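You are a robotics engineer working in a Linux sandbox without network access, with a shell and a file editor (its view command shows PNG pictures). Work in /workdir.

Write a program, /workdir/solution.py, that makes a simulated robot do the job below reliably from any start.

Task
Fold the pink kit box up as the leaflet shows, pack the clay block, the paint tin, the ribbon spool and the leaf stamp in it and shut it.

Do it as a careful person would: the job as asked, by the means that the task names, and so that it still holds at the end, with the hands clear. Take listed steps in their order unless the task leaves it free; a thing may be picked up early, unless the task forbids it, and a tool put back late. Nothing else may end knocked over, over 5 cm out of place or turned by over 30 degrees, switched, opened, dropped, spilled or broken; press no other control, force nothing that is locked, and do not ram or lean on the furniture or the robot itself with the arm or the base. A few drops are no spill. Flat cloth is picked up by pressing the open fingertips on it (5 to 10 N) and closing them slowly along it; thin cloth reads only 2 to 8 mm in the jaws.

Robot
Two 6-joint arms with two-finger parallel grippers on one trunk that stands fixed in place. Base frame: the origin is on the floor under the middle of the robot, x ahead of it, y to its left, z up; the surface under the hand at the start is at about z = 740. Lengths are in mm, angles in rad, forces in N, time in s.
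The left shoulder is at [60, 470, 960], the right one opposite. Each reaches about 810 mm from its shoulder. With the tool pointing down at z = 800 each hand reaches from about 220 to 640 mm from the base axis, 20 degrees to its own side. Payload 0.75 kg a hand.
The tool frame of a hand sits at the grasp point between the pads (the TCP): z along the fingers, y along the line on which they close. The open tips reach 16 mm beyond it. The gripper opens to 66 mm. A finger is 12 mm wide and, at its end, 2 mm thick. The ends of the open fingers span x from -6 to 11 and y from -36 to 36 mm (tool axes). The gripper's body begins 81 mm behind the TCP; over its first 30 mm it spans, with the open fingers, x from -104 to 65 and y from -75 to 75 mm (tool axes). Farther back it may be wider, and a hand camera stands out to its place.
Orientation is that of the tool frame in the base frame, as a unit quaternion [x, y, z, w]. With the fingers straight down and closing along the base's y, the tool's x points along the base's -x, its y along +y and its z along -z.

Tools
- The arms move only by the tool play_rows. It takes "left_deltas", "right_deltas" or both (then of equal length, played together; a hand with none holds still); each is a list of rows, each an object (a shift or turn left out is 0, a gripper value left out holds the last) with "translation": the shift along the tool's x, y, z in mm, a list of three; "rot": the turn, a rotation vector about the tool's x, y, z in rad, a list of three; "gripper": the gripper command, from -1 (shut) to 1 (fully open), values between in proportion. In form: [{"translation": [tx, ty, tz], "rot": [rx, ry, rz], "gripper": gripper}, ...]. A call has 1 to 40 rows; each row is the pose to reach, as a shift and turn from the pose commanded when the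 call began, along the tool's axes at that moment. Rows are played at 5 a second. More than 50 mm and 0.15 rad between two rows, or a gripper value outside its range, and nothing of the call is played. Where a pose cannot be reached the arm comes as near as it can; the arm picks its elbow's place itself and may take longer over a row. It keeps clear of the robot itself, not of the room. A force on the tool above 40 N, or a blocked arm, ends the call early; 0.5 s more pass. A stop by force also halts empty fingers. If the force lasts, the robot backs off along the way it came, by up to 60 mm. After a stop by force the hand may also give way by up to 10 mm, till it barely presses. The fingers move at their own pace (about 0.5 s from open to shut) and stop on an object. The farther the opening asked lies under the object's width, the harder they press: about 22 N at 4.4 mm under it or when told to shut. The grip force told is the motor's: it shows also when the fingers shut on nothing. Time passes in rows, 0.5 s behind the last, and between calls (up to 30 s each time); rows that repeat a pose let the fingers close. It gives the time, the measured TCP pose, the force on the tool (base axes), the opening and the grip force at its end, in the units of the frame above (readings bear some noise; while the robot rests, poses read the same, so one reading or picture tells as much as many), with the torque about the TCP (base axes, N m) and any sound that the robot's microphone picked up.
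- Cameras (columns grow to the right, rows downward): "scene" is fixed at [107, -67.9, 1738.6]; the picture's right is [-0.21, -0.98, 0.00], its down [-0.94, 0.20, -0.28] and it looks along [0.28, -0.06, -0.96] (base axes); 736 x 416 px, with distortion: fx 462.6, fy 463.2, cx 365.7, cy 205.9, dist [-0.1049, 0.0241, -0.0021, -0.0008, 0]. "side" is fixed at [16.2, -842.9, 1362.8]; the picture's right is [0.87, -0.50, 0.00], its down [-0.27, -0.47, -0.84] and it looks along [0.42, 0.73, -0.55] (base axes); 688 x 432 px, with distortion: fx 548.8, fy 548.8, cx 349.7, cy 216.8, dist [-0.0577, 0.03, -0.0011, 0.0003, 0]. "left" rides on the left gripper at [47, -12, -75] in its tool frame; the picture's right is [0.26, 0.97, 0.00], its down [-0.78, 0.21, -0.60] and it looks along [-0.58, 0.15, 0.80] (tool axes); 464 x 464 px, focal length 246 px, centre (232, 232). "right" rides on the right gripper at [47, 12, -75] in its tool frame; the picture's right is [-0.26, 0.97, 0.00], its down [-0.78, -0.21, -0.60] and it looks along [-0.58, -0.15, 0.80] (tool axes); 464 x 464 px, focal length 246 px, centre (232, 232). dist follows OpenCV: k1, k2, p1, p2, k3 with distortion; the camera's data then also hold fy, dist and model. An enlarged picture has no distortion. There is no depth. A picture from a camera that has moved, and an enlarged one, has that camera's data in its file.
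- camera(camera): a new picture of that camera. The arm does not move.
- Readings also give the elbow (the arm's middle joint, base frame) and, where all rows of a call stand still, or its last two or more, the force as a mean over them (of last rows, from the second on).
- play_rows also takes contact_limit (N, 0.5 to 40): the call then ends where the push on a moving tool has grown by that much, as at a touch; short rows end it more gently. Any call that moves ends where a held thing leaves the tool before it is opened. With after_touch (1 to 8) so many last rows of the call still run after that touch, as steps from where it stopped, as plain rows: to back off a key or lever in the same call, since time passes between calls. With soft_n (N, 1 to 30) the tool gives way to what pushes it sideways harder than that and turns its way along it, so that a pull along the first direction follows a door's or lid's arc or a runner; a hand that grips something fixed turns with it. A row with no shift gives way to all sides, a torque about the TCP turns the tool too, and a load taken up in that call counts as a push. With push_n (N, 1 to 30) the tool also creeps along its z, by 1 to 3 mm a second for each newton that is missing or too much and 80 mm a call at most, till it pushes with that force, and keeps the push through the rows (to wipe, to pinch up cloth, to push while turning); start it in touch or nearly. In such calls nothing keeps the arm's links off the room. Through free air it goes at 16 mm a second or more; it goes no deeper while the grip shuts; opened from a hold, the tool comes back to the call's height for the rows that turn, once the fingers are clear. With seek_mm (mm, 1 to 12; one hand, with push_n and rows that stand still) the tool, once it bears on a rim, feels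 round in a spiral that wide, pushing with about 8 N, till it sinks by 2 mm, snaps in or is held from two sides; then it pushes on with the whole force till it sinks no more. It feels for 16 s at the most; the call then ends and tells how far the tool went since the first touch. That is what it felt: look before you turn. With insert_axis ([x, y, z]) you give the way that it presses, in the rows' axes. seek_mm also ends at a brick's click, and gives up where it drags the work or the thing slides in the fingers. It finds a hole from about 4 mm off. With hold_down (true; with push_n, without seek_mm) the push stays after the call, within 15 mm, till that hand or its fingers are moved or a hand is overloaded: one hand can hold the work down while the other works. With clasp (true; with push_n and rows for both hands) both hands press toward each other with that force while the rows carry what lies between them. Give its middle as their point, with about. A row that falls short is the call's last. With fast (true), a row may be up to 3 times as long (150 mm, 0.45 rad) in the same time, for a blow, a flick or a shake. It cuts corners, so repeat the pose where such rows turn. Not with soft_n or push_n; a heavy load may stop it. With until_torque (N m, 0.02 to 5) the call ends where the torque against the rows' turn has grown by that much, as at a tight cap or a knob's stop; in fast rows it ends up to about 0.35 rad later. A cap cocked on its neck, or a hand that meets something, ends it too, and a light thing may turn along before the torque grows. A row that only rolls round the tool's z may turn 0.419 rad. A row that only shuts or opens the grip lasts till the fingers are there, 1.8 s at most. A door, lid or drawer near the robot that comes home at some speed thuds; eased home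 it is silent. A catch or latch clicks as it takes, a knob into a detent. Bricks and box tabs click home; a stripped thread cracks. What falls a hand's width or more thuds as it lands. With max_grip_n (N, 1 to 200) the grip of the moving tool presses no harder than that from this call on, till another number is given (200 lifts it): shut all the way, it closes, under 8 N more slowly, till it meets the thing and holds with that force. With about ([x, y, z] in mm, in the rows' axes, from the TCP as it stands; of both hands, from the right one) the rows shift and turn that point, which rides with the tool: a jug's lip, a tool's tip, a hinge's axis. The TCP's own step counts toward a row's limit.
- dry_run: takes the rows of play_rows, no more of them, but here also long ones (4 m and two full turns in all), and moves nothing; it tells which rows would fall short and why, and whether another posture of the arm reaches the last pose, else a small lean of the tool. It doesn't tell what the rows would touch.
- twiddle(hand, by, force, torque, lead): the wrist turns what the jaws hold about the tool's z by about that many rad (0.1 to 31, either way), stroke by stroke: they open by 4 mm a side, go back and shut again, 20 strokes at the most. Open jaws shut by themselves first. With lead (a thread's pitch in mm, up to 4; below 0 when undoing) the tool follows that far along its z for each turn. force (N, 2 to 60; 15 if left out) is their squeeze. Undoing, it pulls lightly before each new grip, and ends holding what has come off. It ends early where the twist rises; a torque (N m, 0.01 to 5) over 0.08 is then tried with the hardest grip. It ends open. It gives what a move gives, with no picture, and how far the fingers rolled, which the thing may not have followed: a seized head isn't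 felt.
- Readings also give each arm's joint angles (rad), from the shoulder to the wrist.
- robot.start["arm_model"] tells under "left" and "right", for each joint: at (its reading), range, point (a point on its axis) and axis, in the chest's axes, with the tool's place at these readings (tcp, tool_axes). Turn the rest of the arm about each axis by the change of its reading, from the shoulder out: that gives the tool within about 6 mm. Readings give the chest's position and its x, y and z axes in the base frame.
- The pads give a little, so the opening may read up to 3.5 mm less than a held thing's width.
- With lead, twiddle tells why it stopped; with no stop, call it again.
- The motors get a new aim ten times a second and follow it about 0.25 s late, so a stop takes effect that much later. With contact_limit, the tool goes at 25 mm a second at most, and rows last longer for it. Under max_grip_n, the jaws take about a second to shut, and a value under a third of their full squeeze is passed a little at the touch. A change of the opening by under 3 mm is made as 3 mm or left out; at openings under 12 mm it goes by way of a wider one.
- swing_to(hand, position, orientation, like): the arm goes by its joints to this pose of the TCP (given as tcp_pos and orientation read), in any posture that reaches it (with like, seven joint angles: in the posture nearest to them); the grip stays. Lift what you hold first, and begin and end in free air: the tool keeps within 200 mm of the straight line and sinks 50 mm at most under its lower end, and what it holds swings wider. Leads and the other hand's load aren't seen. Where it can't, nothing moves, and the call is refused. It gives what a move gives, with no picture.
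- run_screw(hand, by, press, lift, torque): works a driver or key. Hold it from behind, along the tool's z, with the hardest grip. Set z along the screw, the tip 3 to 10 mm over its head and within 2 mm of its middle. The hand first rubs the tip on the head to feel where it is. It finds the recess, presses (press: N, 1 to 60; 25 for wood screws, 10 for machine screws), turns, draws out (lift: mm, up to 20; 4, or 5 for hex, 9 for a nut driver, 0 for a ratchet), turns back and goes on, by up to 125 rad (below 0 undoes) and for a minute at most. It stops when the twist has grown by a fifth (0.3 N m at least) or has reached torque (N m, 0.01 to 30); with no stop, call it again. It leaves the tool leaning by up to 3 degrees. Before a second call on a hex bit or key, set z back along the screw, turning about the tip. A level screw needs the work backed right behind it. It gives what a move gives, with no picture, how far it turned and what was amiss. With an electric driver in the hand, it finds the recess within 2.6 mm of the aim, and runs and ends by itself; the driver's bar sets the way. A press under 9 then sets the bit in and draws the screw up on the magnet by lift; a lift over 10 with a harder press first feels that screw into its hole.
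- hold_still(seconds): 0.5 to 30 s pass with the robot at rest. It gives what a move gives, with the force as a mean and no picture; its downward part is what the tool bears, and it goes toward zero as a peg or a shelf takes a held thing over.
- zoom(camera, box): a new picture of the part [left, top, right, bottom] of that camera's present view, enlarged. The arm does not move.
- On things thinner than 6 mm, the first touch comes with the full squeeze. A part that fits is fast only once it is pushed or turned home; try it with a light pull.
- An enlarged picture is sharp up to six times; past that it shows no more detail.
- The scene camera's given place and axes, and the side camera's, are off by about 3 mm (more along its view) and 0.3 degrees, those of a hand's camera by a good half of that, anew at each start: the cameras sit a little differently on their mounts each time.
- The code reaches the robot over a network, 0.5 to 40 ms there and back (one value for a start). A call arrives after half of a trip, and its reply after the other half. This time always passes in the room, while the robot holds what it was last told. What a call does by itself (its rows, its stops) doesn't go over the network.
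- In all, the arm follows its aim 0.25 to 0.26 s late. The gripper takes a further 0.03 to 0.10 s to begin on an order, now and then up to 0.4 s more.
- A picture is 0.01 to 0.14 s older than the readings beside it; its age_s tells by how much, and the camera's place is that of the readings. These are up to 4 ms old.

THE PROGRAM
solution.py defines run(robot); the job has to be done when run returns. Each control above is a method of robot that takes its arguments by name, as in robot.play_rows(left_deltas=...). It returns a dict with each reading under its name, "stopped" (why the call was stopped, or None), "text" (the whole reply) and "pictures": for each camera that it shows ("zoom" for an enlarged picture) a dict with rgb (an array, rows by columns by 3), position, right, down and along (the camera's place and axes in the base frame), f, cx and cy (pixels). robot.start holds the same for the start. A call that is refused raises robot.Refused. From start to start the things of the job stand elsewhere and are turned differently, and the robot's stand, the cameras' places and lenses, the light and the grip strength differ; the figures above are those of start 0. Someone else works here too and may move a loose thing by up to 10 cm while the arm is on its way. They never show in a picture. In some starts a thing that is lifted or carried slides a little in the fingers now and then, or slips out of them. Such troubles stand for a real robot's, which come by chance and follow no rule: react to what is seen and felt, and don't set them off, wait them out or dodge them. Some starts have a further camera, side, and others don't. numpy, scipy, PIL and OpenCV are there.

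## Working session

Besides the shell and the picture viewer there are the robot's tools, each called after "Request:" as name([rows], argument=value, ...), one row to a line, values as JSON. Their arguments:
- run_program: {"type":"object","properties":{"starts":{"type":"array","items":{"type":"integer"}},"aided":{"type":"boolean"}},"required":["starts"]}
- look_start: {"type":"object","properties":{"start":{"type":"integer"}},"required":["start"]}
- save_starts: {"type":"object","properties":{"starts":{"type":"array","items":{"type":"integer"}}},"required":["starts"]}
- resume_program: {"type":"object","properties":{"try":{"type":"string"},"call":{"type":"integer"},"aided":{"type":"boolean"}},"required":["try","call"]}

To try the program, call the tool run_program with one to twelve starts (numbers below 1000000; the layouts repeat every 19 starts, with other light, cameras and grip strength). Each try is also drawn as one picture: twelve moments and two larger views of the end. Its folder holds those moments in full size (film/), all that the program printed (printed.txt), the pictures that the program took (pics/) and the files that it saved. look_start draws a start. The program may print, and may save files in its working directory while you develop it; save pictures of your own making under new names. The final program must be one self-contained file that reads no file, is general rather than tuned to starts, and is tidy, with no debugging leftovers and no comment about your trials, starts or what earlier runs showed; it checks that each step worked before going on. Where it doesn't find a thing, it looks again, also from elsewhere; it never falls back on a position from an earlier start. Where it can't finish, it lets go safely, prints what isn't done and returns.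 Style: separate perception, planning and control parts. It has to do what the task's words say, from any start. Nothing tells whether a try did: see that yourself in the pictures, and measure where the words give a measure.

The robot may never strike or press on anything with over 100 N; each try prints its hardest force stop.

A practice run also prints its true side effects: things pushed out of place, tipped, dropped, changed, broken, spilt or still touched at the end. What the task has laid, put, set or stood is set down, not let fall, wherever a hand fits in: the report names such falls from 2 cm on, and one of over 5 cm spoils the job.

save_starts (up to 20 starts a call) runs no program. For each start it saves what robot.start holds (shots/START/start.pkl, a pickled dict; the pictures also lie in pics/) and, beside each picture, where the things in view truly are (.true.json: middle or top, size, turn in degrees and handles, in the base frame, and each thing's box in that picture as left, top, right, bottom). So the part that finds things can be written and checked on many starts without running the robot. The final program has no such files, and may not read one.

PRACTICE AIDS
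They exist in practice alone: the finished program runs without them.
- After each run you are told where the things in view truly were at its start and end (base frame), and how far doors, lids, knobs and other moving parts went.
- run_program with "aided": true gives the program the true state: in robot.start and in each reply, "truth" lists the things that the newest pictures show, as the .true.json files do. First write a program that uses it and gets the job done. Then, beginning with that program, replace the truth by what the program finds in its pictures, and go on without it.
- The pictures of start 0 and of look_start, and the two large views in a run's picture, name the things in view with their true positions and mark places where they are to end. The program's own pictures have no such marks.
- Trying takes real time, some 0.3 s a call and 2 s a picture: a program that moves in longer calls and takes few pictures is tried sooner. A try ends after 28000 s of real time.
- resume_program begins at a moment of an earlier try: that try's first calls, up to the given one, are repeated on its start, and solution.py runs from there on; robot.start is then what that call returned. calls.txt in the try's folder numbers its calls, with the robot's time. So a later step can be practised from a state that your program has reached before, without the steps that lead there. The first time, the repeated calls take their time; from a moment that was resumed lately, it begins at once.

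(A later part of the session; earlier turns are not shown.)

```bash
cd /workdir; cat src/6_job.py
```

```text
# ========================================================================= the job

GAP_SLACK = 6
WING_BEND = 170
SIDES_PLACE, FRONT_PLACE, BACK_PLACE, PACK_PLACE = (192, 333, 45), (224, 284, 45), (398, 317, 45), (282, 295, 60)
TRAY = {"side+": 89, "side-": 89, "front ear+": 90, "front ear-": 90, "front": 90, "top": 86, "inner": 93}


class Job:
    def __init__(self, robot):
        self.belief = Belief()
        self.rig = Rig(robot, self.belief)
        self.arms = self.rig.arms
        self.things, self.leaflet = {}, NOTHING
        self.belief.reset("box", [*TABLE_MIDDLE[:2], 0], 100)
        self.box_known = False

    @property
    def box(self):
        return self.belief.box

    # ---- looking

    def look(self, camera):
        """Take a picture and learn from the box in it. Gives the view as corrected, and whether the box fitted."""
        shot = self.rig.shoot(camera)
        fit = self.belief.observe(shot) if self.box_known else None
        if camera == "scene" and not (fit and fit.good):
            found = find_box(self.belief.corrected(shot), self.box)
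            self.belief.reset("box", [found.x, found.y, found.yaw], [8, 8, 3])
            fit = self.belief.observe(shot)
            self.box_known = fit.good
        return self.belief.corrected(shot), bool(fit and fit.good)

    def note_things(self, view, names):
        """Find these things on the table, the clearest first."""
        found = sorted((find_thing(view, name, TABLE_MIDDLE, 400, TABLE_Z) for name in names), key=lambda f: -f[1])
        for name in names:
            self.things.pop(name, None)
        for thing, likeness in found:
            if likeness > 0.75 and all(np.linalg.norm(thing.foot - other.foot) > 30 for other in self.things.values()):
                self.things[thing.name] = thing

    def obstacles(self, without=None):
        return np.vstack([self.leaflet] + [thing.cloud() for name, thing in self.things.items() if name != without])

    def room(self, without=None):
        return Room(np.vstack([self.obstacles(without), standing(self.box.cloud())]))

    # ---- moving

    def travel(self, hand, goal, load=None):
        arm, other, room = self.arms[hand], self.arms[OTHER[hand]], self.room(without=load)
        if not arm.tracked:
            self.rig.regain_track(hand)
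        target = arm.spheres([Row(arm.joints(goal.tip, goal.R), goal.gap, NO_FORCE)])
        rows = apart(target, other.spheres([other.aim])) > 0 and route(arm, goal, room, other, bool(load))
        if not rows and goal is not HOME[hand]:
            self.go_home(other.hand)
            rows = route(arm, goal, room, other, bool(load))
        if not rows:
            raise Trouble(f"the {hand} hand finds no free way")
        self.rig.play({hand: rows})

    def go_home(self, *hands):
        for hand in hands:
            if np.linalg.norm(self.arms[hand].goal.tip - HOME[hand].tip) > 25:
                self.travel(hand, HOME[hand])

    def approach(self, *strokes):
        """Bring each hand to the start of its stroke."""
        goals = {stroke.hand: stroke.ways(self.box)[0] for stroke in strokes}
        for _ in range(2):
            for hand, goal in goals.items():
                if np.linalg.norm(self.arms[hand].goal.tip - goal.tip) > 1 or np.abs(self.arms[hand].goal.R - goal.R).max() > 0.02:
                    self.travel(hand, goal)

    # ---- the steps

    def survey(self):
        for hand in HANDS:
            self.rig.regain_track(hand)
        self.go_home(*HANDS)
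        view, _ = self.look("scene")
        if not self.box_known:
            raise Trouble("the box is not to be seen")
        self.leaflet = find_leaflet(view)
        self.note_things(view, KINDS)

    def calibrate(self):
        """Each hand looks at the blank from several sides, which shows the faults of its readings."""
        for hand in HANDS:
            box = self.box
            for facing in (-100, -35, 35, 100):
                strokes = []
                for spot, closing, pitch, lean in itertools.product(((130, 0), (60, 60), (60, -60), (0, -90)),
                                                                    (-15, 0, 15), (0, 20, -20), (0, 20, -20)):
                    R = tool_axes(heading(90 + facing + closing), pitch, lean)
                    way = Way(box.at(*spot, 120) + 45 * unit(R[:, 0] * [1, 1, 0]), R, OPEN)
                    strokes.append(Stroke(hand, lambda _, way=way: [way], (abs(pitch) + abs(lean - 10) + abs(closing)) / 8))
                for plan in feasible(self.arms, strokes, box, self.room())[:1]:
                    self.approach(plan.stroke)
                    self.look(hand)
            self.go_home(hand)

    def clear_the_way(self):
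        """Set aside the things that lie where the box is going to be folded."""
        start, front = self.box, box_on_table(*SIDES_PLACE)
        tray = box_on_table(*BACK_PLACE, TRAY)
        clouds = [tray.cloud(), tray.moved(front.x, front.y, front.yaw).cloud(), front.cloud() + 12 * ALONG,
                  box_on_table(*FRONT_PLACE, {"side+": 70, "side-": 70}).cloud()]
        clouds += [between(start, front, part).cloud() for part in np.linspace(0, 1, 6)]
        swept = np.vstack(clouds)
        for _ in range(8):
            gaps = {name: cdist(thing.cloud()[:, :2], swept[:, :2]).min() for name, thing in self.things.items()}
            in_the_way = [name for name, gap in gaps.items() if gap < SWEEP_MARGIN]
            if not in_the_way:
                return
            name = min(in_the_way, key=lambda name: self.things[name].foot @ ACROSS)
            self.transfer(name, lambda thing: parking_spots(thing, swept, self.obstacles(without=name)))
            self.go_home(*HANDS)
            self.note_things(self.look("scene")[0], KINDS)
        raise Trouble("the things would not be got out of the way")

    def transfer(self, name, targets):
        """Take a thing and set it down on one of targets(thing). Says whether the hand got it there."""
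        thing = self.things[name]
        take, grip, target = best_transfer(self.arms, thing, targets(thing), self.room(without=name))
        hand, arm = take.hand, self.arms[take.hand]
        self.travel(hand, take.ways(thing)[0])
        seen, likeness = find_thing(self.look(hand)[0], name, thing.foot, 25, thing.foot[2])
        twist = 0 if thing.kind.round else (seen.yaw - thing.yaw + 90) % 180 - 90
        if likeness < 0.6 or abs(twist) > 12 or np.linalg.norm(seen.foot - thing.foot) > 18:
            return False
        self.things[name] = thing = seen._replace(yaw=thing.yaw + twist)
        ways = take.ways(thing)
        self.rig.move({hand: ways})
        self.rig.play({hand: [arm.aim._replace(gap=0)] * 4}, max_grip_n=thing.kind.grip)
        if abs(arm.gap - grip_width(thing, grip)) > GAP_SLACK:
            self.rig.move({hand: [ways[-1], ways[0]]})
            return False
        rise = 48 if target.foot[2] == TABLE_Z else HOVER
        down = grip_ways(target, grip, LEAVING_SLACK, rise)
        self.rig.move({hand: [ways[-1]._replace(tip=ways[-1].tip + 48 * UP, gap=0, step=15)]})
        self.travel(hand, down[0]._replace(gap=0), load=name)
        self.rig.move({hand: [way._replace(gap=0) for way in down[1:]] + [down[-1]._replace(gap=0, push=-2 * UP)]})
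        self.rig.play({hand: [arm.aim._replace(gap=down[-1].gap)] * 3})
        self.things[name] = target
        self.rig.move({hand: [down[1]._replace(step=10), grip_ways(target, grip, LEAVING_SLACK, HOVER)[0]]}, max_grip_n=200)
        return True

    def slide_blank(self):
        self.slide(SIDES_PLACE, [(120, 60, 0), (70, 70, 0)], [(-30, -100, 0), (30, -100, 0)])

    def slide_front(self):
        self.slide(FRONT_PLACE, [(45, 35, 0), (120, 40, 0), (160, 40, 0)], [(-50, -40, 0), (-110, -30, 0)])

    def slide(self, place, *spots):
        """The left and right hand press on spots of the flat card and slide it to a place."""
        for _ in range(4):
            box, goal = self.box, box_on_table(*place)
            if np.linalg.norm(goal.origin - box.origin) < 10 and abs(twist_to(box, goal)) < 4:
                return
            room = self.room()
            left, right = best_pair(*(feasible(self.arms, [towing(press, goal) for press in presses([hand], choice)], box, room)
                                      for hand, choice in zip(HANDS, spots)))
            self.approach(left, right)
            self.look("left")
            paths = {stroke.hand: stroke.ways(self.box) for stroke in (left, right)}
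            self.rig.move({hand: ways[:3] for hand, ways in paths.items()})
            count = max(np.linalg.norm(ways[-1].tip - ways[2].tip) for ways in paths.values()) // 12 + 2
            for hand, ways in paths.items():
                shift = ways[-1].tip - ways[2].tip
                drag = 0.35 * HOLD_FORCE * shift / max(np.linalg.norm(shift), 5)
                paths[hand] = [way._replace(push=way.push + drag, step=np.linalg.norm(shift) / count + 0.01)
                               for way in ways[2:]]
            self.rig.move(paths)
            self.expect(goal, 25)
            self.lift_off(*HANDS)
            self.go_home(*HANDS)
            self.look("scene")
        raise Trouble("the blank would not slide into place")

    def expect(self, box, spread):
        self.belief.reset("box", [box.x, box.y, box.yaw], [spread, spread, spread / 3])

    def lift_off(self, *hands, gap=None):
        """The hands ease off, open to the gap if one is given, and rise from the work."""
        paths = {}
        for hand in hands:
            arm = self.arms[hand]
            there = arm.goal._replace(tip=arm.tip, push=NO_FORCE)
            opened = there._replace(gap=gap or there.gap)
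            paths[hand] = [there, opened, opened, opened._replace(tip=there.tip + (TABLE_Z + 74 - there.tip[2]) * UP, step=20)]
        self.rig.move(paths)

    def tow(self, place):
        """One hand takes the tray by its front wall and draws it to a place."""
        for _ in range(4):
            goal = box_on_table(*place, self.box.angles)
            if np.linalg.norm(goal.origin - self.box.origin) < 10 and abs(twist_to(self.box, goal)) < 4:
                return
            strokes = [towing(stroke, goal) for stroke in variants(wall_grip_ways, (20, 0, 40, -20, 55, -40))]
            stroke = best(feasible(self.arms, strokes, self.box, Room(self.obstacles())))
            self.go_home(OTHER[stroke.hand])
            self.approach(stroke)
            self.look(stroke.hand)
            self.rig.move({stroke.hand: [way._replace(step=min(way.step, 20)) for way in stroke.ways(self.box)]})
            self.expect(goal, 8)
            self.lift_off(stroke.hand, gap=34)
            self.look(stroke.hand)
            self.look("scene")
        raise Trouble("the box would not be drawn into place")

    def hold(self, strokes, holds, stages, inside=False):
        """One hand takes hold of the card and the other comes up for a stroke, which takes the folds through stages.

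        With inside, the holding fingers may touch the walls. Gives the stroke and the holding hand.
        """
        clouds = [self.box.bent(stage).cloud() for stage in [{}] + stages]
        still = clouds[0][np.linalg.norm(clouds[-1] - clouds[0], axis=1) < 15]
        workers = feasible(self.arms, strokes, self.box, Room(self.obstacles(), still))
        hands = {OTHER[plan.stroke.hand] for plan in workers[:30]}
        upright = standing(np.vstack(clouds))
        room = Room(self.obstacles(), upright) if inside else Room(np.vstack([self.obstacles(), upright]))
        worker, holder = best_pair(workers, feasible(self.arms, [hold for hold in holds if hold.hand in hands], self.box, room))
        self.approach(holder, worker)
        self.look(worker.hand)
        self.rig.move({holder.hand: holder.ways(self.box)})
        return worker, holder.hand

    def review(self, hand, folds):
        self.belief.loosen("box", [4, 4, 2])
        for name, angle in folds.items():
            self.belief.reset(name, angle, 15)
        self.look(hand)
        self.look("scene")

    def held_stroke(self, strokes, holds, folds):
        stroke, holder = self.hold(strokes, holds, [folds])
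        self.rig.stroke(stroke.hand, stroke.ways(self.box), holder)
        self.lift_off(holder)
        self.review(stroke.hand, folds)

    def raise_side(self, mark):
        name, sign = "side" + mark, SIGN[mark]
        u = 40 if sign > 0 else 0
        strokes = raisings(name, (-u * sign,), size=(48, 177, 38), last=130)
        spots = holding_spots("base", (u, 134 * sign), (-40, 0, 40), (-10 * sign, -25 * sign, -38 * sign))
        self.held_stroke(strokes, presses(HANDS, spots), {name: spring_back(130)})

    def fold_front_ear(self, mark):
        name, sign = "front ear" + mark, SIGN[mark]
        strokes = variants(ear_ways, (40,), LEANS[:5], name=name, last=138)
        self.held_stroke(strokes, presses(HANDS, [(u, -sign * v, 0) for u in (0, -30, -60) for v in (20, 50)]),
                         {name: spring_back(138), "side" + mark: self.box.angles["side" + mark]})

    def raise_front(self):
        strokes = raisings("front", (0,), size=(101.5, 173, 38), last=92, gap=OPEN)
        self.held_stroke(strokes, presses(HANDS, holding_spots("base", (140, 0), (-35, -15, 5, 25), (-40, 0, 40))),
                         {"front": 44, "top": 2, "inner": 2})

    def roll_front(self):
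        stroke, holder = self.hold(variants(roll_ways, (-35, -28, -42), (0, 10), ["left"]),
                                   variants(prop_ways, (-15, -30, -45), LEANS[:5], ["right"]), [TRAY], inside=True)
        self.rig.stroke(stroke.hand, stroke.ways(self.box), holder)
        print("gap", self.arms[stroke.hand].gap)
        self.lift_off(stroke.hand, gap=30)
        self.lift_off(holder, gap=54)
        self.review(stroke.hand, TRAY | {"top": 75, "inner": 104})

    def seat_tabs(self):
        clicks = self.rig.clicks
        for u in (87, 84, 90):
            strokes = variants(seat_ways, (30, 0, -30), (0, 12, -12, 24, -24), u=u)
            stroke = best(feasible(self.arms, strokes, self.box, Room(self.obstacles(), self.box.cloud())))
            self.approach(stroke)
            self.rig.stroke(stroke.hand, stroke.ways(self.box))
            if self.rig.clicks > clicks:
                for name, angle in TRAY.items():
                    self.belief.reset(name, angle, 0.4)
                return
        raise Trouble("the tabs would not click home")

    def tow_back(self):
        self.tow(BACK_PLACE)

    def fold_back_ear(self, mark):
        name, sign = "back ear" + mark, SIGN[mark]
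        spots = [(u, -sign * v, 0) for u in (40, 10, -170, -200) for v in (20, 50)]
        self.held_stroke(postures(tuck_ways, HANDS, most=30, name=name), presses(HANDS, spots), {name: spring_back(174)})

    def raise_wing(self, mark):
        name, sign = "wing" + mark, SIGN[mark]
        strokes = raisings(name, (-21 * sign,), size=(41.3, 160, 31), last=WING_BEND)
        spots = holding_spots("lid", (-205, 124 * sign), (-185, -205, -225), (0, -12 * sign, -26 * sign))
        self.held_stroke(strokes, presses(HANDS, spots), {name: spring_back(WING_BEND)})

    def raise_flap(self):
        strokes = raisings("flap", (30, 0), size=(40, 160, 30), last=172)
        spots = [(u, v, abs(v + 20) / 8) for u in (-190, -210, -230) for v in (-40, -20, 0, 20)]
        self.held_stroke(strokes, presses(HANDS, spots), {"flap": spring_back(172)})

    def raise_back(self):
        strokes = variants(lid_lift_ways, (-250, -235), (0, -8, 8), ["left"], mark="+", last=90)
        holds = presses(["right"], [(u, v, 0) for u in (-50, -30, -10) for v in (-35, -20)])
        stroke, holder = self.hold(strokes, holds, [{"back": bent} for bent in (30, 50, 70, 90)])
        self.rig.stroke(stroke.hand, stroke.ways(self.box), holder)
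        self.lift_off(holder)
        self.review(stroke.hand, {"back": BACK_REST, "lid": -2})

    def lid_pushes(self, ways, last):
        return [stroke for closing in (0, 90)
                for stroke in variants(ways, (0, -25, 25), LEANS[:5], closing=closing, last=last)]

    def tow_pack(self):
        self.tow(PACK_PLACE)

    def shut_lid(self):
        pushes = self.lid_pushes(lid_ways, 80)
        horns = variants(shoehorn_ways, (30, 0, 50), LEANS[:5])
        pusher, horn = best_pair(feasible(self.arms, pushes, self.box, Room(self.obstacles())),
                                 feasible(self.arms, horns, self.box, Room(self.obstacles(), self.box.bent({"back": 90, "lid": 70}).cloud())))
        self.approach(horn, pusher)
        self.look(horn.hand)
        self.rig.stroke(horn.hand, horn.ways(self.box))
        self.rig.stroke(pusher.hand, pusher.ways(self.box))
        self.lift_off(horn.hand)
        self.pusher = pusher
```

```bash
cd /workdir; cat src/5_planning.py
```

```text
# ======================================================================== planning

HOME = {"left": Way(np.array([330.0, 290.0, 910.0]), tool_axes(heading(90)), OPEN),
        "right": Way(np.array([260.0, -380.0, 980.0]), tool_axes(heading(90)), OPEN)}
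FINGERS = 2 * len(FINGER_BALLS)
NOTHING = np.zeros((0, 3))
BEST_SCORE = 24

# One way of doing a step: ways(subject) gives the hand's path for the box or thing as last seen.
Stroke = namedtuple("Stroke", "hand ways cost")
Plan = namedtuple("Plan", "score stroke spheres")


class Room:
    """What a hand must keep clear of. Its fingers may come up to what is touchable."""

    def __init__(self, solid, touchable=NOTHING):
        far = [[0.0, 0.0, 0.0]]
        self.for_fingers = cKDTree(np.vstack([solid, far]))
        self.for_body = cKDTree(np.vstack([solid, touchable, far]))

    def headroom(self, tips):
        """How far a thing that is held at these points stays above what lies below it."""
        points = self.for_body.data
        below = np.where(cdist(tips[:, :2], points[:, :2]) < 42, points[:, 2], TABLE_Z)
        return np.min(tips[:, 2] - below.max(1)) - 14

    def clearance(self, centres, radii):
        """How far the spheres of some postures stay outside the margins, at the least."""
        fingers, body = centres[:, :FINGERS], centres[:, FINGERS:]
        chest = np.maximum(centres[..., 0] - CHEST, centres[..., 2] - 860)
        return min(np.min(np.minimum(chest - 15, WALL - 8 - centres @ ALONG) - radii),
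                   np.min(self.for_fingers.query(fingers)[0] - radii[:, :FINGERS]),
                   np.min(np.minimum(self.for_body.query(body)[0], body[..., 2] - TABLE_Z) - radii[:, FINGERS:]) - 6)


def standing(cloud):
    return cloud[cloud[:, 2] > TABLE_Z + 7]


def apart(one, other):
    """How far two arms' spheres stay outside their margin."""
    (a, a_radii), (b, b_radii) = one, other
    return np.min(cdist(a.reshape(-1, 3), b.reshape(-1, 3)) - a_radii.reshape(-1, 1) - b_radii.ravel()) - 15


def feasible(arms, strokes, subject, room):
    """The strokes that can be reached and keep clear, best first."""
    plans = []
    for stroke in strokes:
        ways = stroke.ways(subject)
        ways = ways[:-1:1 + len(ways) // 14] + ways[-1:]
        if not all(comfortable(inverse(stroke.hand, way.tip - way.R @ TIP, way.R)) for way in ways):
            continue
        try:
            rows = [Row(arms[stroke.hand].joints(way.tip, way.R), way.gap, NO_FORCE) for way in ways]
        except Trouble:
            continue
        q = np.array([row.q for row in rows])
        slack = min(np.min(q - JOINT_LOW), np.min(JOINT_HIGH - q))
        spheres = arms[stroke.hand].spheres(rows)
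        clearance = room.clearance(*spheres)
        if slack > 0 and clearance > 0:
            plans.append(Plan(min(clearance, 12) + 40 * min(slack, 0.3) - stroke.cost, stroke, spheres))
    return sorted(plans, key=lambda plan: -plan.score)


def best(plans):
    if not plans:
        raise Trouble("no hand finds room for this step")
    return plans[0].stroke


def best_pair(firsts, seconds):
    """The best two plans, for different hands, that keep clear of each other."""
    pair, best_score = None, -np.inf
    for first, second in itertools.product(firsts[:30], seconds):
        if first.stroke.hand != second.stroke.hand and first.score + second.score + 15 > best_score:
            gap = apart(first.spheres, second.spheres)
            score = first.score + second.score + min(gap, 30) / 2
            if gap > 0 and score > best_score:
                pair, best_score = (first.stroke, second.stroke), score
    if pair is None:
        raise Trouble("the two hands find no room for this step")
    return pair


def route(arm, goal, room, other, laden=False):
    """Rows that take a hand to a goal through free air, or None."""
    start, others = arm.goal._replace(push=NO_FORCE), other.spheres([other.aim])

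    def least(rows):
        spheres = arm.spheres(rows)
        lowest = np.min(spheres[0][..., 2] - spheres[1]) - TABLE_Z
        tips = spheres[0][:, [0, FINGERS // 2]].mean(1)
        return min(room.clearance(*spheres), apart(spheres, others), room.headroom(tips) if laden else lowest - 10)

    last = Row(arm.joints(goal.tip, goal.R), goal.gap, NO_FORCE)
    needed = min(5, least([arm.aim]) - 1, least([last]) - 1)
    home = arm.joints(HOME[arm.hand].tip, HOME[arm.hand].R)
    for stops, rise in itertools.product(([], [home]), (0, 15, 30, 50, 80, 120)):
        top = max(min(start.tip[2], goal.tip[2]) + rise, 0)
        try:
            up, down = (way._replace(tip=way.tip + max(top - way.tip[2], 0) * UP) for way in (start, goal))
            rows, descent = arm.line([up]), arm.line([goal], down)
            for q in stops + [arm.joints(down.tip, down.R)]:
                rows += arm.sweep(rows[-1].q, q, goal.gap)
        except Trouble:
            continue
        if least(rows + descent) >= needed:
            return rows + descent
    return None


# ---- strokes on the box. A crease that was bent by some angle springs back about half way.

HOLD_FORCE, EDGE_FORCE, PLANT_FORCE = 21.0, 14.0, 6.0
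BACK_REST = 24  # where the back wall comes to rest under the lid's weight
LEANS = (0, 10, -10, 20, -20, 30, -30)


def spring_back(bent):
    return 0.53 * max(bent - 7, 0)


def crease_moment(length, bent):
    """What a crease takes on its first bending, in N mm. It gives way at about 20 degrees."""
    return length * np.interp(bent, (0, 20, 30, 60, 90, 130, 175), (0, 2.4, 2.25, 1.5, 1.25, 1.9, 2.7))


def swing(out, inward, degrees):
    return np.cos(np.radians(degrees)) * out + np.sin(np.radians(degrees)) * inward


def by_pad(pad, closing, R, gap, push=NO_FORCE, step=ROW_SHIFT):
    """The way that brings the tip of the finger behind `closing` to a point."""
    jaw = R[:, 1] * np.sign(R[:, 1] @ closing)
    return Way(pad + jaw * gap / 2, R, gap, push, step)


def press_ways(box, spot, closing, pitch, lean, flip):
    """Shut fingers come down on a spot of the flat card and press."""
    R = tool_axes(box.R @ heading(closing), pitch, lean, flip)
    tip = box.at(*spot, CARD + 6 * abs(R[2, 0]))
    return [Way(tip + 62 * UP, R, 0), Way(tip + 8 * UP, R, 0, step=20), Way(tip, R, 0, -HOLD_FORCE * UP, 5)]


def postures(ways, hands, cost=0.0, most=45, **fixed):
    """All the ways of holding shut fingers for a stroke, tilted by no more than `most`."""
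    tilts = ((0, 0), (15, 0), (30, 0), (0, 20), (0, -20), (25, 20), (25, -20), (40, 0), (36, 24), (36, -24))
    return [Stroke(hand, partial(ways, closing=closing, pitch=pitch, lean=lean, flip=flip, **fixed),
                   cost + pitch / 10 + abs(lean) / 6)
            for hand, closing, (pitch, lean), flip in itertools.product(hands, range(0, 360, 45), tilts, (1, -1))
            if np.hypot(pitch, lean) <= most]


def presses(hands, spots):
    """All the ways of pressing on one of the spots, which are (u, v, cost)."""
    return [stroke for *spot, cost in spots for stroke in postures(press_ways, hands, cost, spot=spot)]


def holding_spots(panel, lifted, us, vs):
    """Spots on a panel to hold it against a lift and a push at the point `lifted` beyond its edge.

    A spot costs the more, the easier the panel would tip up or turn about it.
    """
    edges = np.array([PANELS[panel].outline.min(0), PANELS[panel].outline.max(0)])
    beside = (edges[0] < lifted) & (lifted < edges[1])
    leverage = {spot: np.min(np.abs(edges - spot) / np.abs(edges - lifted)) for spot in itertools.product(us, vs)}
    return [(*spot, 40 * max(0.35 - share, 0) + np.abs(np.subtract(spot, lifted)) @ beside / 6)
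            for spot, share in leverage.items() if share > 0.2]


def raise_ways(box, name, size, last, along, lean, twist, flip, gap=26):
    """One finger gets under a flat panel and bends it over to the angle `last`.

    The fingertip stands on the table with one corner against the card's edge. It leans so that
    this corner lifts the edge, and turns so that its other corner goes under the card.
    size is the panel's width out of the hinge, the hinge's length, and the finger's lever.
    """
    (hinge, out, up), (width, length, lever) = box.crease(name), size
    hinge, angle = hinge + along * np.cross(up, out), box.angles[name]

    def way(radial, height, pitch, lean=0.0, yaw=0.0, push=NO_FORCE, step=6, gap=OPEN):
        R = turn(up, -yaw * twist) @ tool_axes(-out, pitch, lean, flip)
        pad = hinge + (radial + 6 * abs(R[:, 0] @ out)) * out + (height - CARD / 2 + 6 * abs(R[2, 0])) * up
        return by_pad(pad, -out, R, gap, push, step)

    if angle < 45:
        edge, planted = -EDGE_FORCE * out, -PLANT_FORCE * up
        ways = [way(width + 7, 66, 4, 0, 6), way(width + 7, 8, 4, 0, 6, step=20), way(width + 6, 0, 4, 0, 6, planted),
                way(width, 0, 4, 0, 6, edge + planted, 3), way(width, 0, 4, 0, 6, edge + planted * 0.7)._replace(feel=(-out,))]
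        ways += [way(width, 0, 4, lean * twist, 6, edge + planted * 0.7) for lean in (5, 10, 15)]
        ways += [way(width - pitch / 10, 0, pitch, 15 * twist, yaw, edge * 0.9 + planted * 0.7)
                 for pitch, yaw in ((7, -1), (12, -8), (18, -8), (24, -8), (30, -8))]
        radius = min(width, 88)
        for bent in steps(4, 32 if width < 60 else 44, 4):
            radial, height = width - radius + radius * np.cos(np.radians(bent)), radius * np.sin(np.radians(bent))
            lift = max(crease_moment(length, bent * radius / width) - 11 * height, 0) / radial
            ways.append(way(radial - 3.5, height - 4, 30, 15 * twist, -8, lift * up - 11 * out))
    else:
        ways = [way(width + 6, 66, 4, lean), way(width + 6, 24, 22, lean, step=20)]
    first = 40
    for bent in np.r_[first, steps(first, last, 8)]:
        point = swing(out, up, bent) * (lever + np.interp(bent, (first, 62), (4, 0))) + swing(out, up, bent - 90) * CARD / 2
        push = swing(out, up, max(bent, 62) + 90) * crease_moment(length, bent) / lever
        settled = np.interp(bent, (first, 75), (0, 1)) if angle < 45 else 1
        ways.append(way(point @ out, point @ up + CARD / 2, np.interp(bent, (first, 90), (30, 12)),
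                        15 * twist + settled * (lean - 15 * twist), -8 * (1 - settled), push,
                        gap=np.interp(bent, (first, 90, 135, 160), (OPEN, gap, gap, 0))))
    ways[-1] = ways[-1]._replace(firm=(unit(push),))
    for bent in steps(last, min(spring_back(last) - 15, 50), 22):
        point = swing(out, up, bent) * lever
        ways.append(way(point @ out + 2, point @ up + 3, 10, lean, step=20, gap=max(gap, 40)))
    clear = max(width * np.cos(np.radians(spring_back(last))) + 10, point @ out + 2)
    return ways + [way(clear, 30, 4, lean, step=20), way(clear, width + 18, 4, lean, step=25)]


def ear_ways(box, name, last, along, lean, flip):
    """The fingers take an ear from above, `along` from its hinge, and turn it in to the angle `last`."""
    hinge, out, inward = box.crease(name)
    rise = np.cross(out, inward) * np.sign(np.cross(out, inward) @ UP)

    def way(bent, gap, lift=0.0, step=8):
        y = flip * swing(out, inward, bent + 90)
        z = swing(-rise, swing(out, inward, bent), lean)
        return Way(hinge + along * swing(out, inward, bent) + (lift - 9) * rise, np.column_stack([np.cross(y, z), y, z]),
                   gap, step=step)

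    first, rest = box.angles[name], spring_back(last)
    return ([way(first, 28, 55), way(first, 28, step=15), way(first, 0), way(first, 0)]
            + [way(bent, 0) for bent in np.r_[steps(first, last, 7), last, steps(last, rest, 14)]]
            + [way(rest, 26), way(rest, 26), way(rest, 26, 55, 20)])


def flank(R, direction, depth):
    """How far shut fingers stand out from their tips in a level direction, up to `depth` above the tips."""
    length = depth / -R[2, 2]
    x, y = np.abs(direction @ R[:, :2])
    return max(6 * x + 2 * y, (6 + length / 4) * x + (2 + length * 0.37) * y - length * direction @ R[:, 2])


def tuck_ways(box, name, closing, pitch, lean, flip):
    """Shut fingers push an ear round till it lies flat against the inside of its wall."""
    hinge, out, inward = box.crease(name)
    R = tool_axes(box.R @ heading(closing), pitch, lean, flip)

    def way(bent, force=0.0, rise=0.0, step=9):
        normal = swing(out, inward, bent + 90)
        tip = hinge + 31 * swing(out, inward, bent) - (flank(R, normal, 14) + CARD / 2) * normal + (8 + rise) * UP
        return Way(tip, R, 0, force * normal, step)

    first = box.angles[name] - 18
    flat = way(178, 9)._replace(firm=(inward,))
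    return ([way(first, rise=42), way(first, step=15)] + [way(bent, 3) for bent in steps(first, 170, 12)]
            + [flat, flat] + [way(bent, step=15) for bent in steps(178, 66, 20)] + [way(66, rise=42, step=20)])


def astride(inner, outer, lean, flip):
    """The way that has one fingertip at each of two points."""
    span = inner - outer
    pitch = np.degrees(np.arcsin(unit(span)[2]))
    return Way((inner + outer) / 2, tool_axes(unit(span * [1, 1, 0]), pitch, lean, flip), np.linalg.norm(span))


def prop_ways(box, along, lean, flip):
    """One finger presses on the base while the other stands the right-hand wall upright."""
    def way(height, gap, pitch, push=NO_FORCE, step=5):
        R = tool_axes(box.v, pitch, lean, flip)
        return by_pad(box.at(along, -52, CARD + height + 6 * abs(R[2, 0])), -box.v, R, gap, push, step)

    pressing = -HOLD_FORCE * UP
    return ([way(62, OPEN, -3), way(8, OPEN, -3, step=20), way(0, OPEN, -3, pressing)]
            + [way(0, gap, pitch, pressing) for gap, pitch in zip(steps(OPEN, 40.5, 4.3), steps(-3, -10, 1.2))])


def roll_ways(box, along, lean, flip):
    """One finger rolls the front wall's top over the ears.

    The other first stands the left-hand wall upright, then goes round the corner and backs the front wall.
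    """
    def touch(front, top, inner, lever):
        """The finger's place (u, z) on the inner wall, and the direction in which it pushes there."""
        out, up = np.eye(2)
        normal = swing(out, up, front + top + inner + 90)
        point = [91.5, CARD / 2] + 48.5 * swing(out, up, front) + 7 * swing(out, up, front + top)
        return point + lever * swing(out, up, front + top + inner) - (3 + 4 * abs(normal[0]) * (inner < 26)) * normal, normal

    def way(bends, v, span, tilt, force):
        (u, z), normal = touch(*bends)
        push = force * (normal[0] * box.u * (bends[2] < 26) + normal[1] * UP)
        pad = box.at(u, v, z)
        return astride(pad, pad + box.R @ span, tilt, flip)._replace(push=push, step=7, firm=EVERY_WAY)

    def at_side(bends, v, outer_v, tilt, force):
        u, z = touch(*bends)[0]
        return way(bends, v, [np.clip(74 - u, -24, 10), outer_v - v, np.clip(38 - z, -44, -16)], tilt, force)

    top, inner = (max(box.angles[name], 4) for name in ("top", "inner"))
    front = box.angles["front"]
    ways = [at_side((bent, top, inner, 28), 71, 114, along, 3) for bent in np.r_[front, steps(front, 84, 10)]]
    beside = ways[0]._replace(tip=ways[0].tip + 14 * unit(box.u - UP), push=NO_FORCE, firm=(), step=20)
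    ways = [beside._replace(tip=beside.tip + 45 * UP + 25 * box.u), beside._replace(tip=beside.tip + 25 * box.u), beside] + ways
    ways += [at_side((84, top, inner, 28), v, v + 43, along, 3) for v in steps(71, 44, 9)]
    ways += [at_side((91, bent, 12, np.interp(bent, (40, 92), (28, 34))), 44, 87, np.interp(bent, (20, 90), (along, -10)), 9)
             for bent in np.r_[12, steps(12, 92, 14)]]
    ways += [way((91, 94, 24, 36), 44, [64 * np.cos(angle), 64 * np.sin(angle), -15], np.interp(angle, (0, 1.3), (lean, -10)), 9)
             for angle in np.radians(np.linspace(75, 0, 6))]
    for bent in (26, 36):
        reach = 93 - touch(90, 94, bent, 37)[0][0]
        ways.append(way((90, 94, bent, 37), 44, [reach, 0, -0.25 * reach], lean, 10))

    def squeeze(u, z, gap, pitch, force):
        return Way(box.at(u, 44, z), tool_axes(-box.u, pitch, lean, flip), gap, -force * UP, 4)

    ways += [squeeze(76, z, 37, pitch, 12)._replace(firm=EVERY_WAY) for z, pitch in ((20, 8), (15, 4), (11, 2), (8, 0))]
    return ways + [squeeze(80, 8, 28, 0, 6), squeeze(84, 8, 18, 0, 3), squeeze(87, 8, 8, 0, 0)] + [squeeze(88, 8, 0, 0, 0)] * 3


def seat_ways(box, along, lean, flip, u=87.0):
    """Shut fingers press on top of the rolled wall, which drives its tabs into their slots."""
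    R, top = tool_axes(box.v, lean, 0, flip), box.at(u, along, 52)
    return [Way(top + 24 * UP, R, 0), Way(top + 7 * UP, R, 0, step=9, firm=(box.u,)), Way(top, R, 0, -10 * UP, 4),
            Way(top, R, 0, -22 * UP), Way(top, R, 0, -22 * UP), Way(top, R, 0), Way(top + 24 * UP, R, 0, step=12)]


def wall_grip_ways(box, along, lean, flip):
    """The fingers take the rolled front wall from above."""
    R, tip = tool_axes(box.u, 0, lean, flip), box.at(88, along, 28)
    return [Way(tip + 50 * UP, R, 34), Way(tip, R, 34, step=15), Way(tip, R, 0), Way(tip, R, 0)]


def lid_lift_ways(box, along, lean, flip, mark, last):
    """The fingers take a standing wing and lift the lid by it, which bends the back wall to `last`."""
    def way(bent, gap, rise=0.0, step=12):
        R, t = box.bent({"back": bent}).frames()["lid"]
        wing = swing(SIGN[mark] * np.eye(3)[1], UP, box.angles["wing" + mark])
        tip = R @ (np.array([along, 82.5 * SIGN[mark], CARD / 2]) + 25 * wing) + t
        axes = turn(box.v, lean + 0.55 * bent) @ tool_axes(box.v, 0, 0, flip)
        return Way(tip - rise * axes[:, 2], axes, gap, step=step)

    first = box.angles["back"]
    return ([way(first, 30, 50), way(first, 30), way(first, 0), way(first, 0)]
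            + [way(bent, 0) for bent in np.r_[steps(first, last, 6), last, steps(last, BACK_REST, 12)]]
            + [way(BACK_REST, 30)] * 2 + [way(BACK_REST, 30, 55, 20)])


def on_lid(box, back, lid, along, lean, flip, closing):
    """Shut fingers against the outside of the lid, near its end."""
    slope = back + lid
    R, t = box.bent({"back": back, "lid": lid}).frames()["lid"]
    tilt = np.interp(slope, (20, 60, 90, 135, 180), (6, 18, 24, 22, 12))
    slant = np.radians(np.clip(slope + tilt - 90, -40, 60))
    off = max((6 + 8 / np.cos(slant)) / np.cos(slant) - 22 * np.tan(slant), 6 * np.cos(slant))
    axes = turn(box.v, -tilt) @ turn(box.u, lean) @ tool_axes(box.R @ heading(closing), 0, 0, flip)
    return Way(R @ [-290, along, -off] + t, axes, 0, step=14)


def lid_ways(box, last, **hand):
    """Shut fingers push the lid from behind: the back wall rises, and then the lid bends over to `last`."""
    back, lid = box.angles["back"], box.angles["lid"]
    bends = [(bent, np.interp(bent, (back, 90), (lid, lid + 12))) for bent in np.r_[back, steps(back, 90, 8)]]
    ways = [on_lid(box, *bend, **hand) for bend in bends + [(90, bent) for bent in steps(lid + 12, last, 6)]]
    behind = ways[0]._replace(tip=ways[0].tip - 25 * box.u, step=20)
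    return [behind._replace(tip=behind.tip - 60 * behind.R[:, 2]), behind] + ways


def shoehorn_ways(box, along, lean, flip):
    """Shut fingers press on the front wall's top, slanted so that the flap slides down them into the box."""
    R = turn(box.v, 40) @ turn(box.u, lean) @ tool_axes(box.v, 0, 0, flip)
    tip = box.at(84, along, 55)
    return [Way(tip + 30 * UP, R, 0), Way(tip + 7 * UP, R, 0, step=9, firm=(box.u,)), Way(tip, R, 0, -16 * UP, 4)]


def towing(stroke, goal):
    """A stroke that goes on, with its last hold, till the box is at the goal."""
    def ways(box):
        return stroke.ways(box) + [stroke.ways(between(box, goal, part))[-1] for part in (0.5, 1)]

    return stroke._replace(ways=ways)


def variants(ways, alongs, leans=LEANS, hands=HANDS, **fixed):
    """All the ways of making a stroke, the later places along the hinge costing more."""
    return [Stroke(hand, partial(ways, along=along, lean=lean, flip=flip, **fixed), abs(lean) / 4 + rank)
            for hand, (rank, along), lean, flip in itertools.product(hands, enumerate(alongs), leans, (1, -1))]


def raisings(name, alongs, **fixed):
    return [stroke for twist in (1, -1)
            for stroke in variants(raise_ways, alongs, (0, 15 * twist), name=name, twist=twist, **fixed)]


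# ---- strokes on the things

HOVER, TAKING_SLACK, LEAVING_SLACK, SWEEP_MARGIN = 72.0, 22.0, 9.0, 16.0
Grip = namedtuple("Grip", "closing pitch lean flip")  # closing counts from the thing's length


def grip_width(thing, grip):
    return thing.kind.size[0 if grip.closing % 180 == 0 else 1]


def grip_ways(thing, grip, slack, rise):
    """Down around a thing, with the fingers `slack` wider than it."""
    R = tool_axes(heading(thing.yaw + grip.closing), *grip[1:])
    gap = min(OPEN, grip_width(thing, grip) + slack)
    tip = thing.foot + (4 + 6 * abs(R[2, 0]) + gap / 2 * abs(R[2, 1])) * UP
    return [Way(tip + rise * UP, R, gap), Way(tip + 24 * UP, R, gap, step=20), Way(tip, R, gap, step=8)]


def grips(thing):
    closings = range(0, 360, 30) if thing.kind.round else (90, 270) if thing.kind.size[0] > 56 else range(0, 360, 90)
    pitches = (0,) if thing.kind.round else (0, 8, -8)
    return [Grip(closing, pitch, lean, 1)
            for closing, pitch, lean in itertools.product(closings, pitches, LEANS + (38, -38))]


def grip_cost(thing, grip):
    return abs(grip.lean) / 4 + abs(grip.pitch) + (grip_width(thing, grip) > min(thing.kind.size[:2])) * 3


def best_transfer(arms, thing, targets, room):
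    """A stroke that takes the thing, its grip, and the target where the same grip sets it down.

    targets are pairs of the thing as it is to lie and the cost of that.
    """
    def stroke(hand, grip, slack, cost):
        return Stroke(hand, partial(grip_ways, grip=grip, slack=slack, rise=HOVER), cost)

    takes = feasible(arms, [stroke(hand, grip, TAKING_SLACK, grip_cost(thing, grip))
                            for hand in HANDS for grip in grips(thing)], thing, room)
    choice, best_score = None, -np.inf
    for take in takes[:12]:
        grip = take.stroke.ways.keywords["grip"]
        for target, cost in sorted(targets, key=lambda pair: pair[1]):
            cost += abs((target.yaw - thing.yaw + 180) % 360 - 180) / 60
            if take.score + BEST_SCORE - cost > best_score + 1:
                for put in feasible(arms, [stroke(take.stroke.hand, grip, LEAVING_SLACK, cost)], target, room):
                    if take.score + put.score > best_score:
                        choice, best_score = (take.stroke, grip, target), take.score + put.score
    if choice is None:
        raise Trouble(f"no hand can take the {thing.name} to its place")
    return choice


def parking_spots(thing, swept, others):
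    """Places on the table that are clear of the points that the box will sweep, and of other things."""
    radius = np.hypot(*thing.kind.size[:2]) / 2 if not thing.kind.round else thing.kind.size[0] / 2
    swept, others = cKDTree(swept[:, :2]), cKDTree(np.vstack([others, [[0, 0, 0]]])[:, :2])
    spots = []
    for along, across in itertools.product(np.arange(100, WALL - 60, 15), np.arange(TABLE_EDGE + 45, 640, 20)):
        foot = on_table(along, across)
        room = min(swept.query(foot[:2])[0] - SWEEP_MARGIN - 8, others.query(foot[:2])[0] - 22) - radius
        if room > 0:
            spots += [(thing._replace(foot=foot, yaw=thing.yaw + twist), np.linalg.norm(foot - thing.foot) / 25 - min(room, 15) / 5)
                      for twist in range(-90, 91, 30)]
    return spots
```

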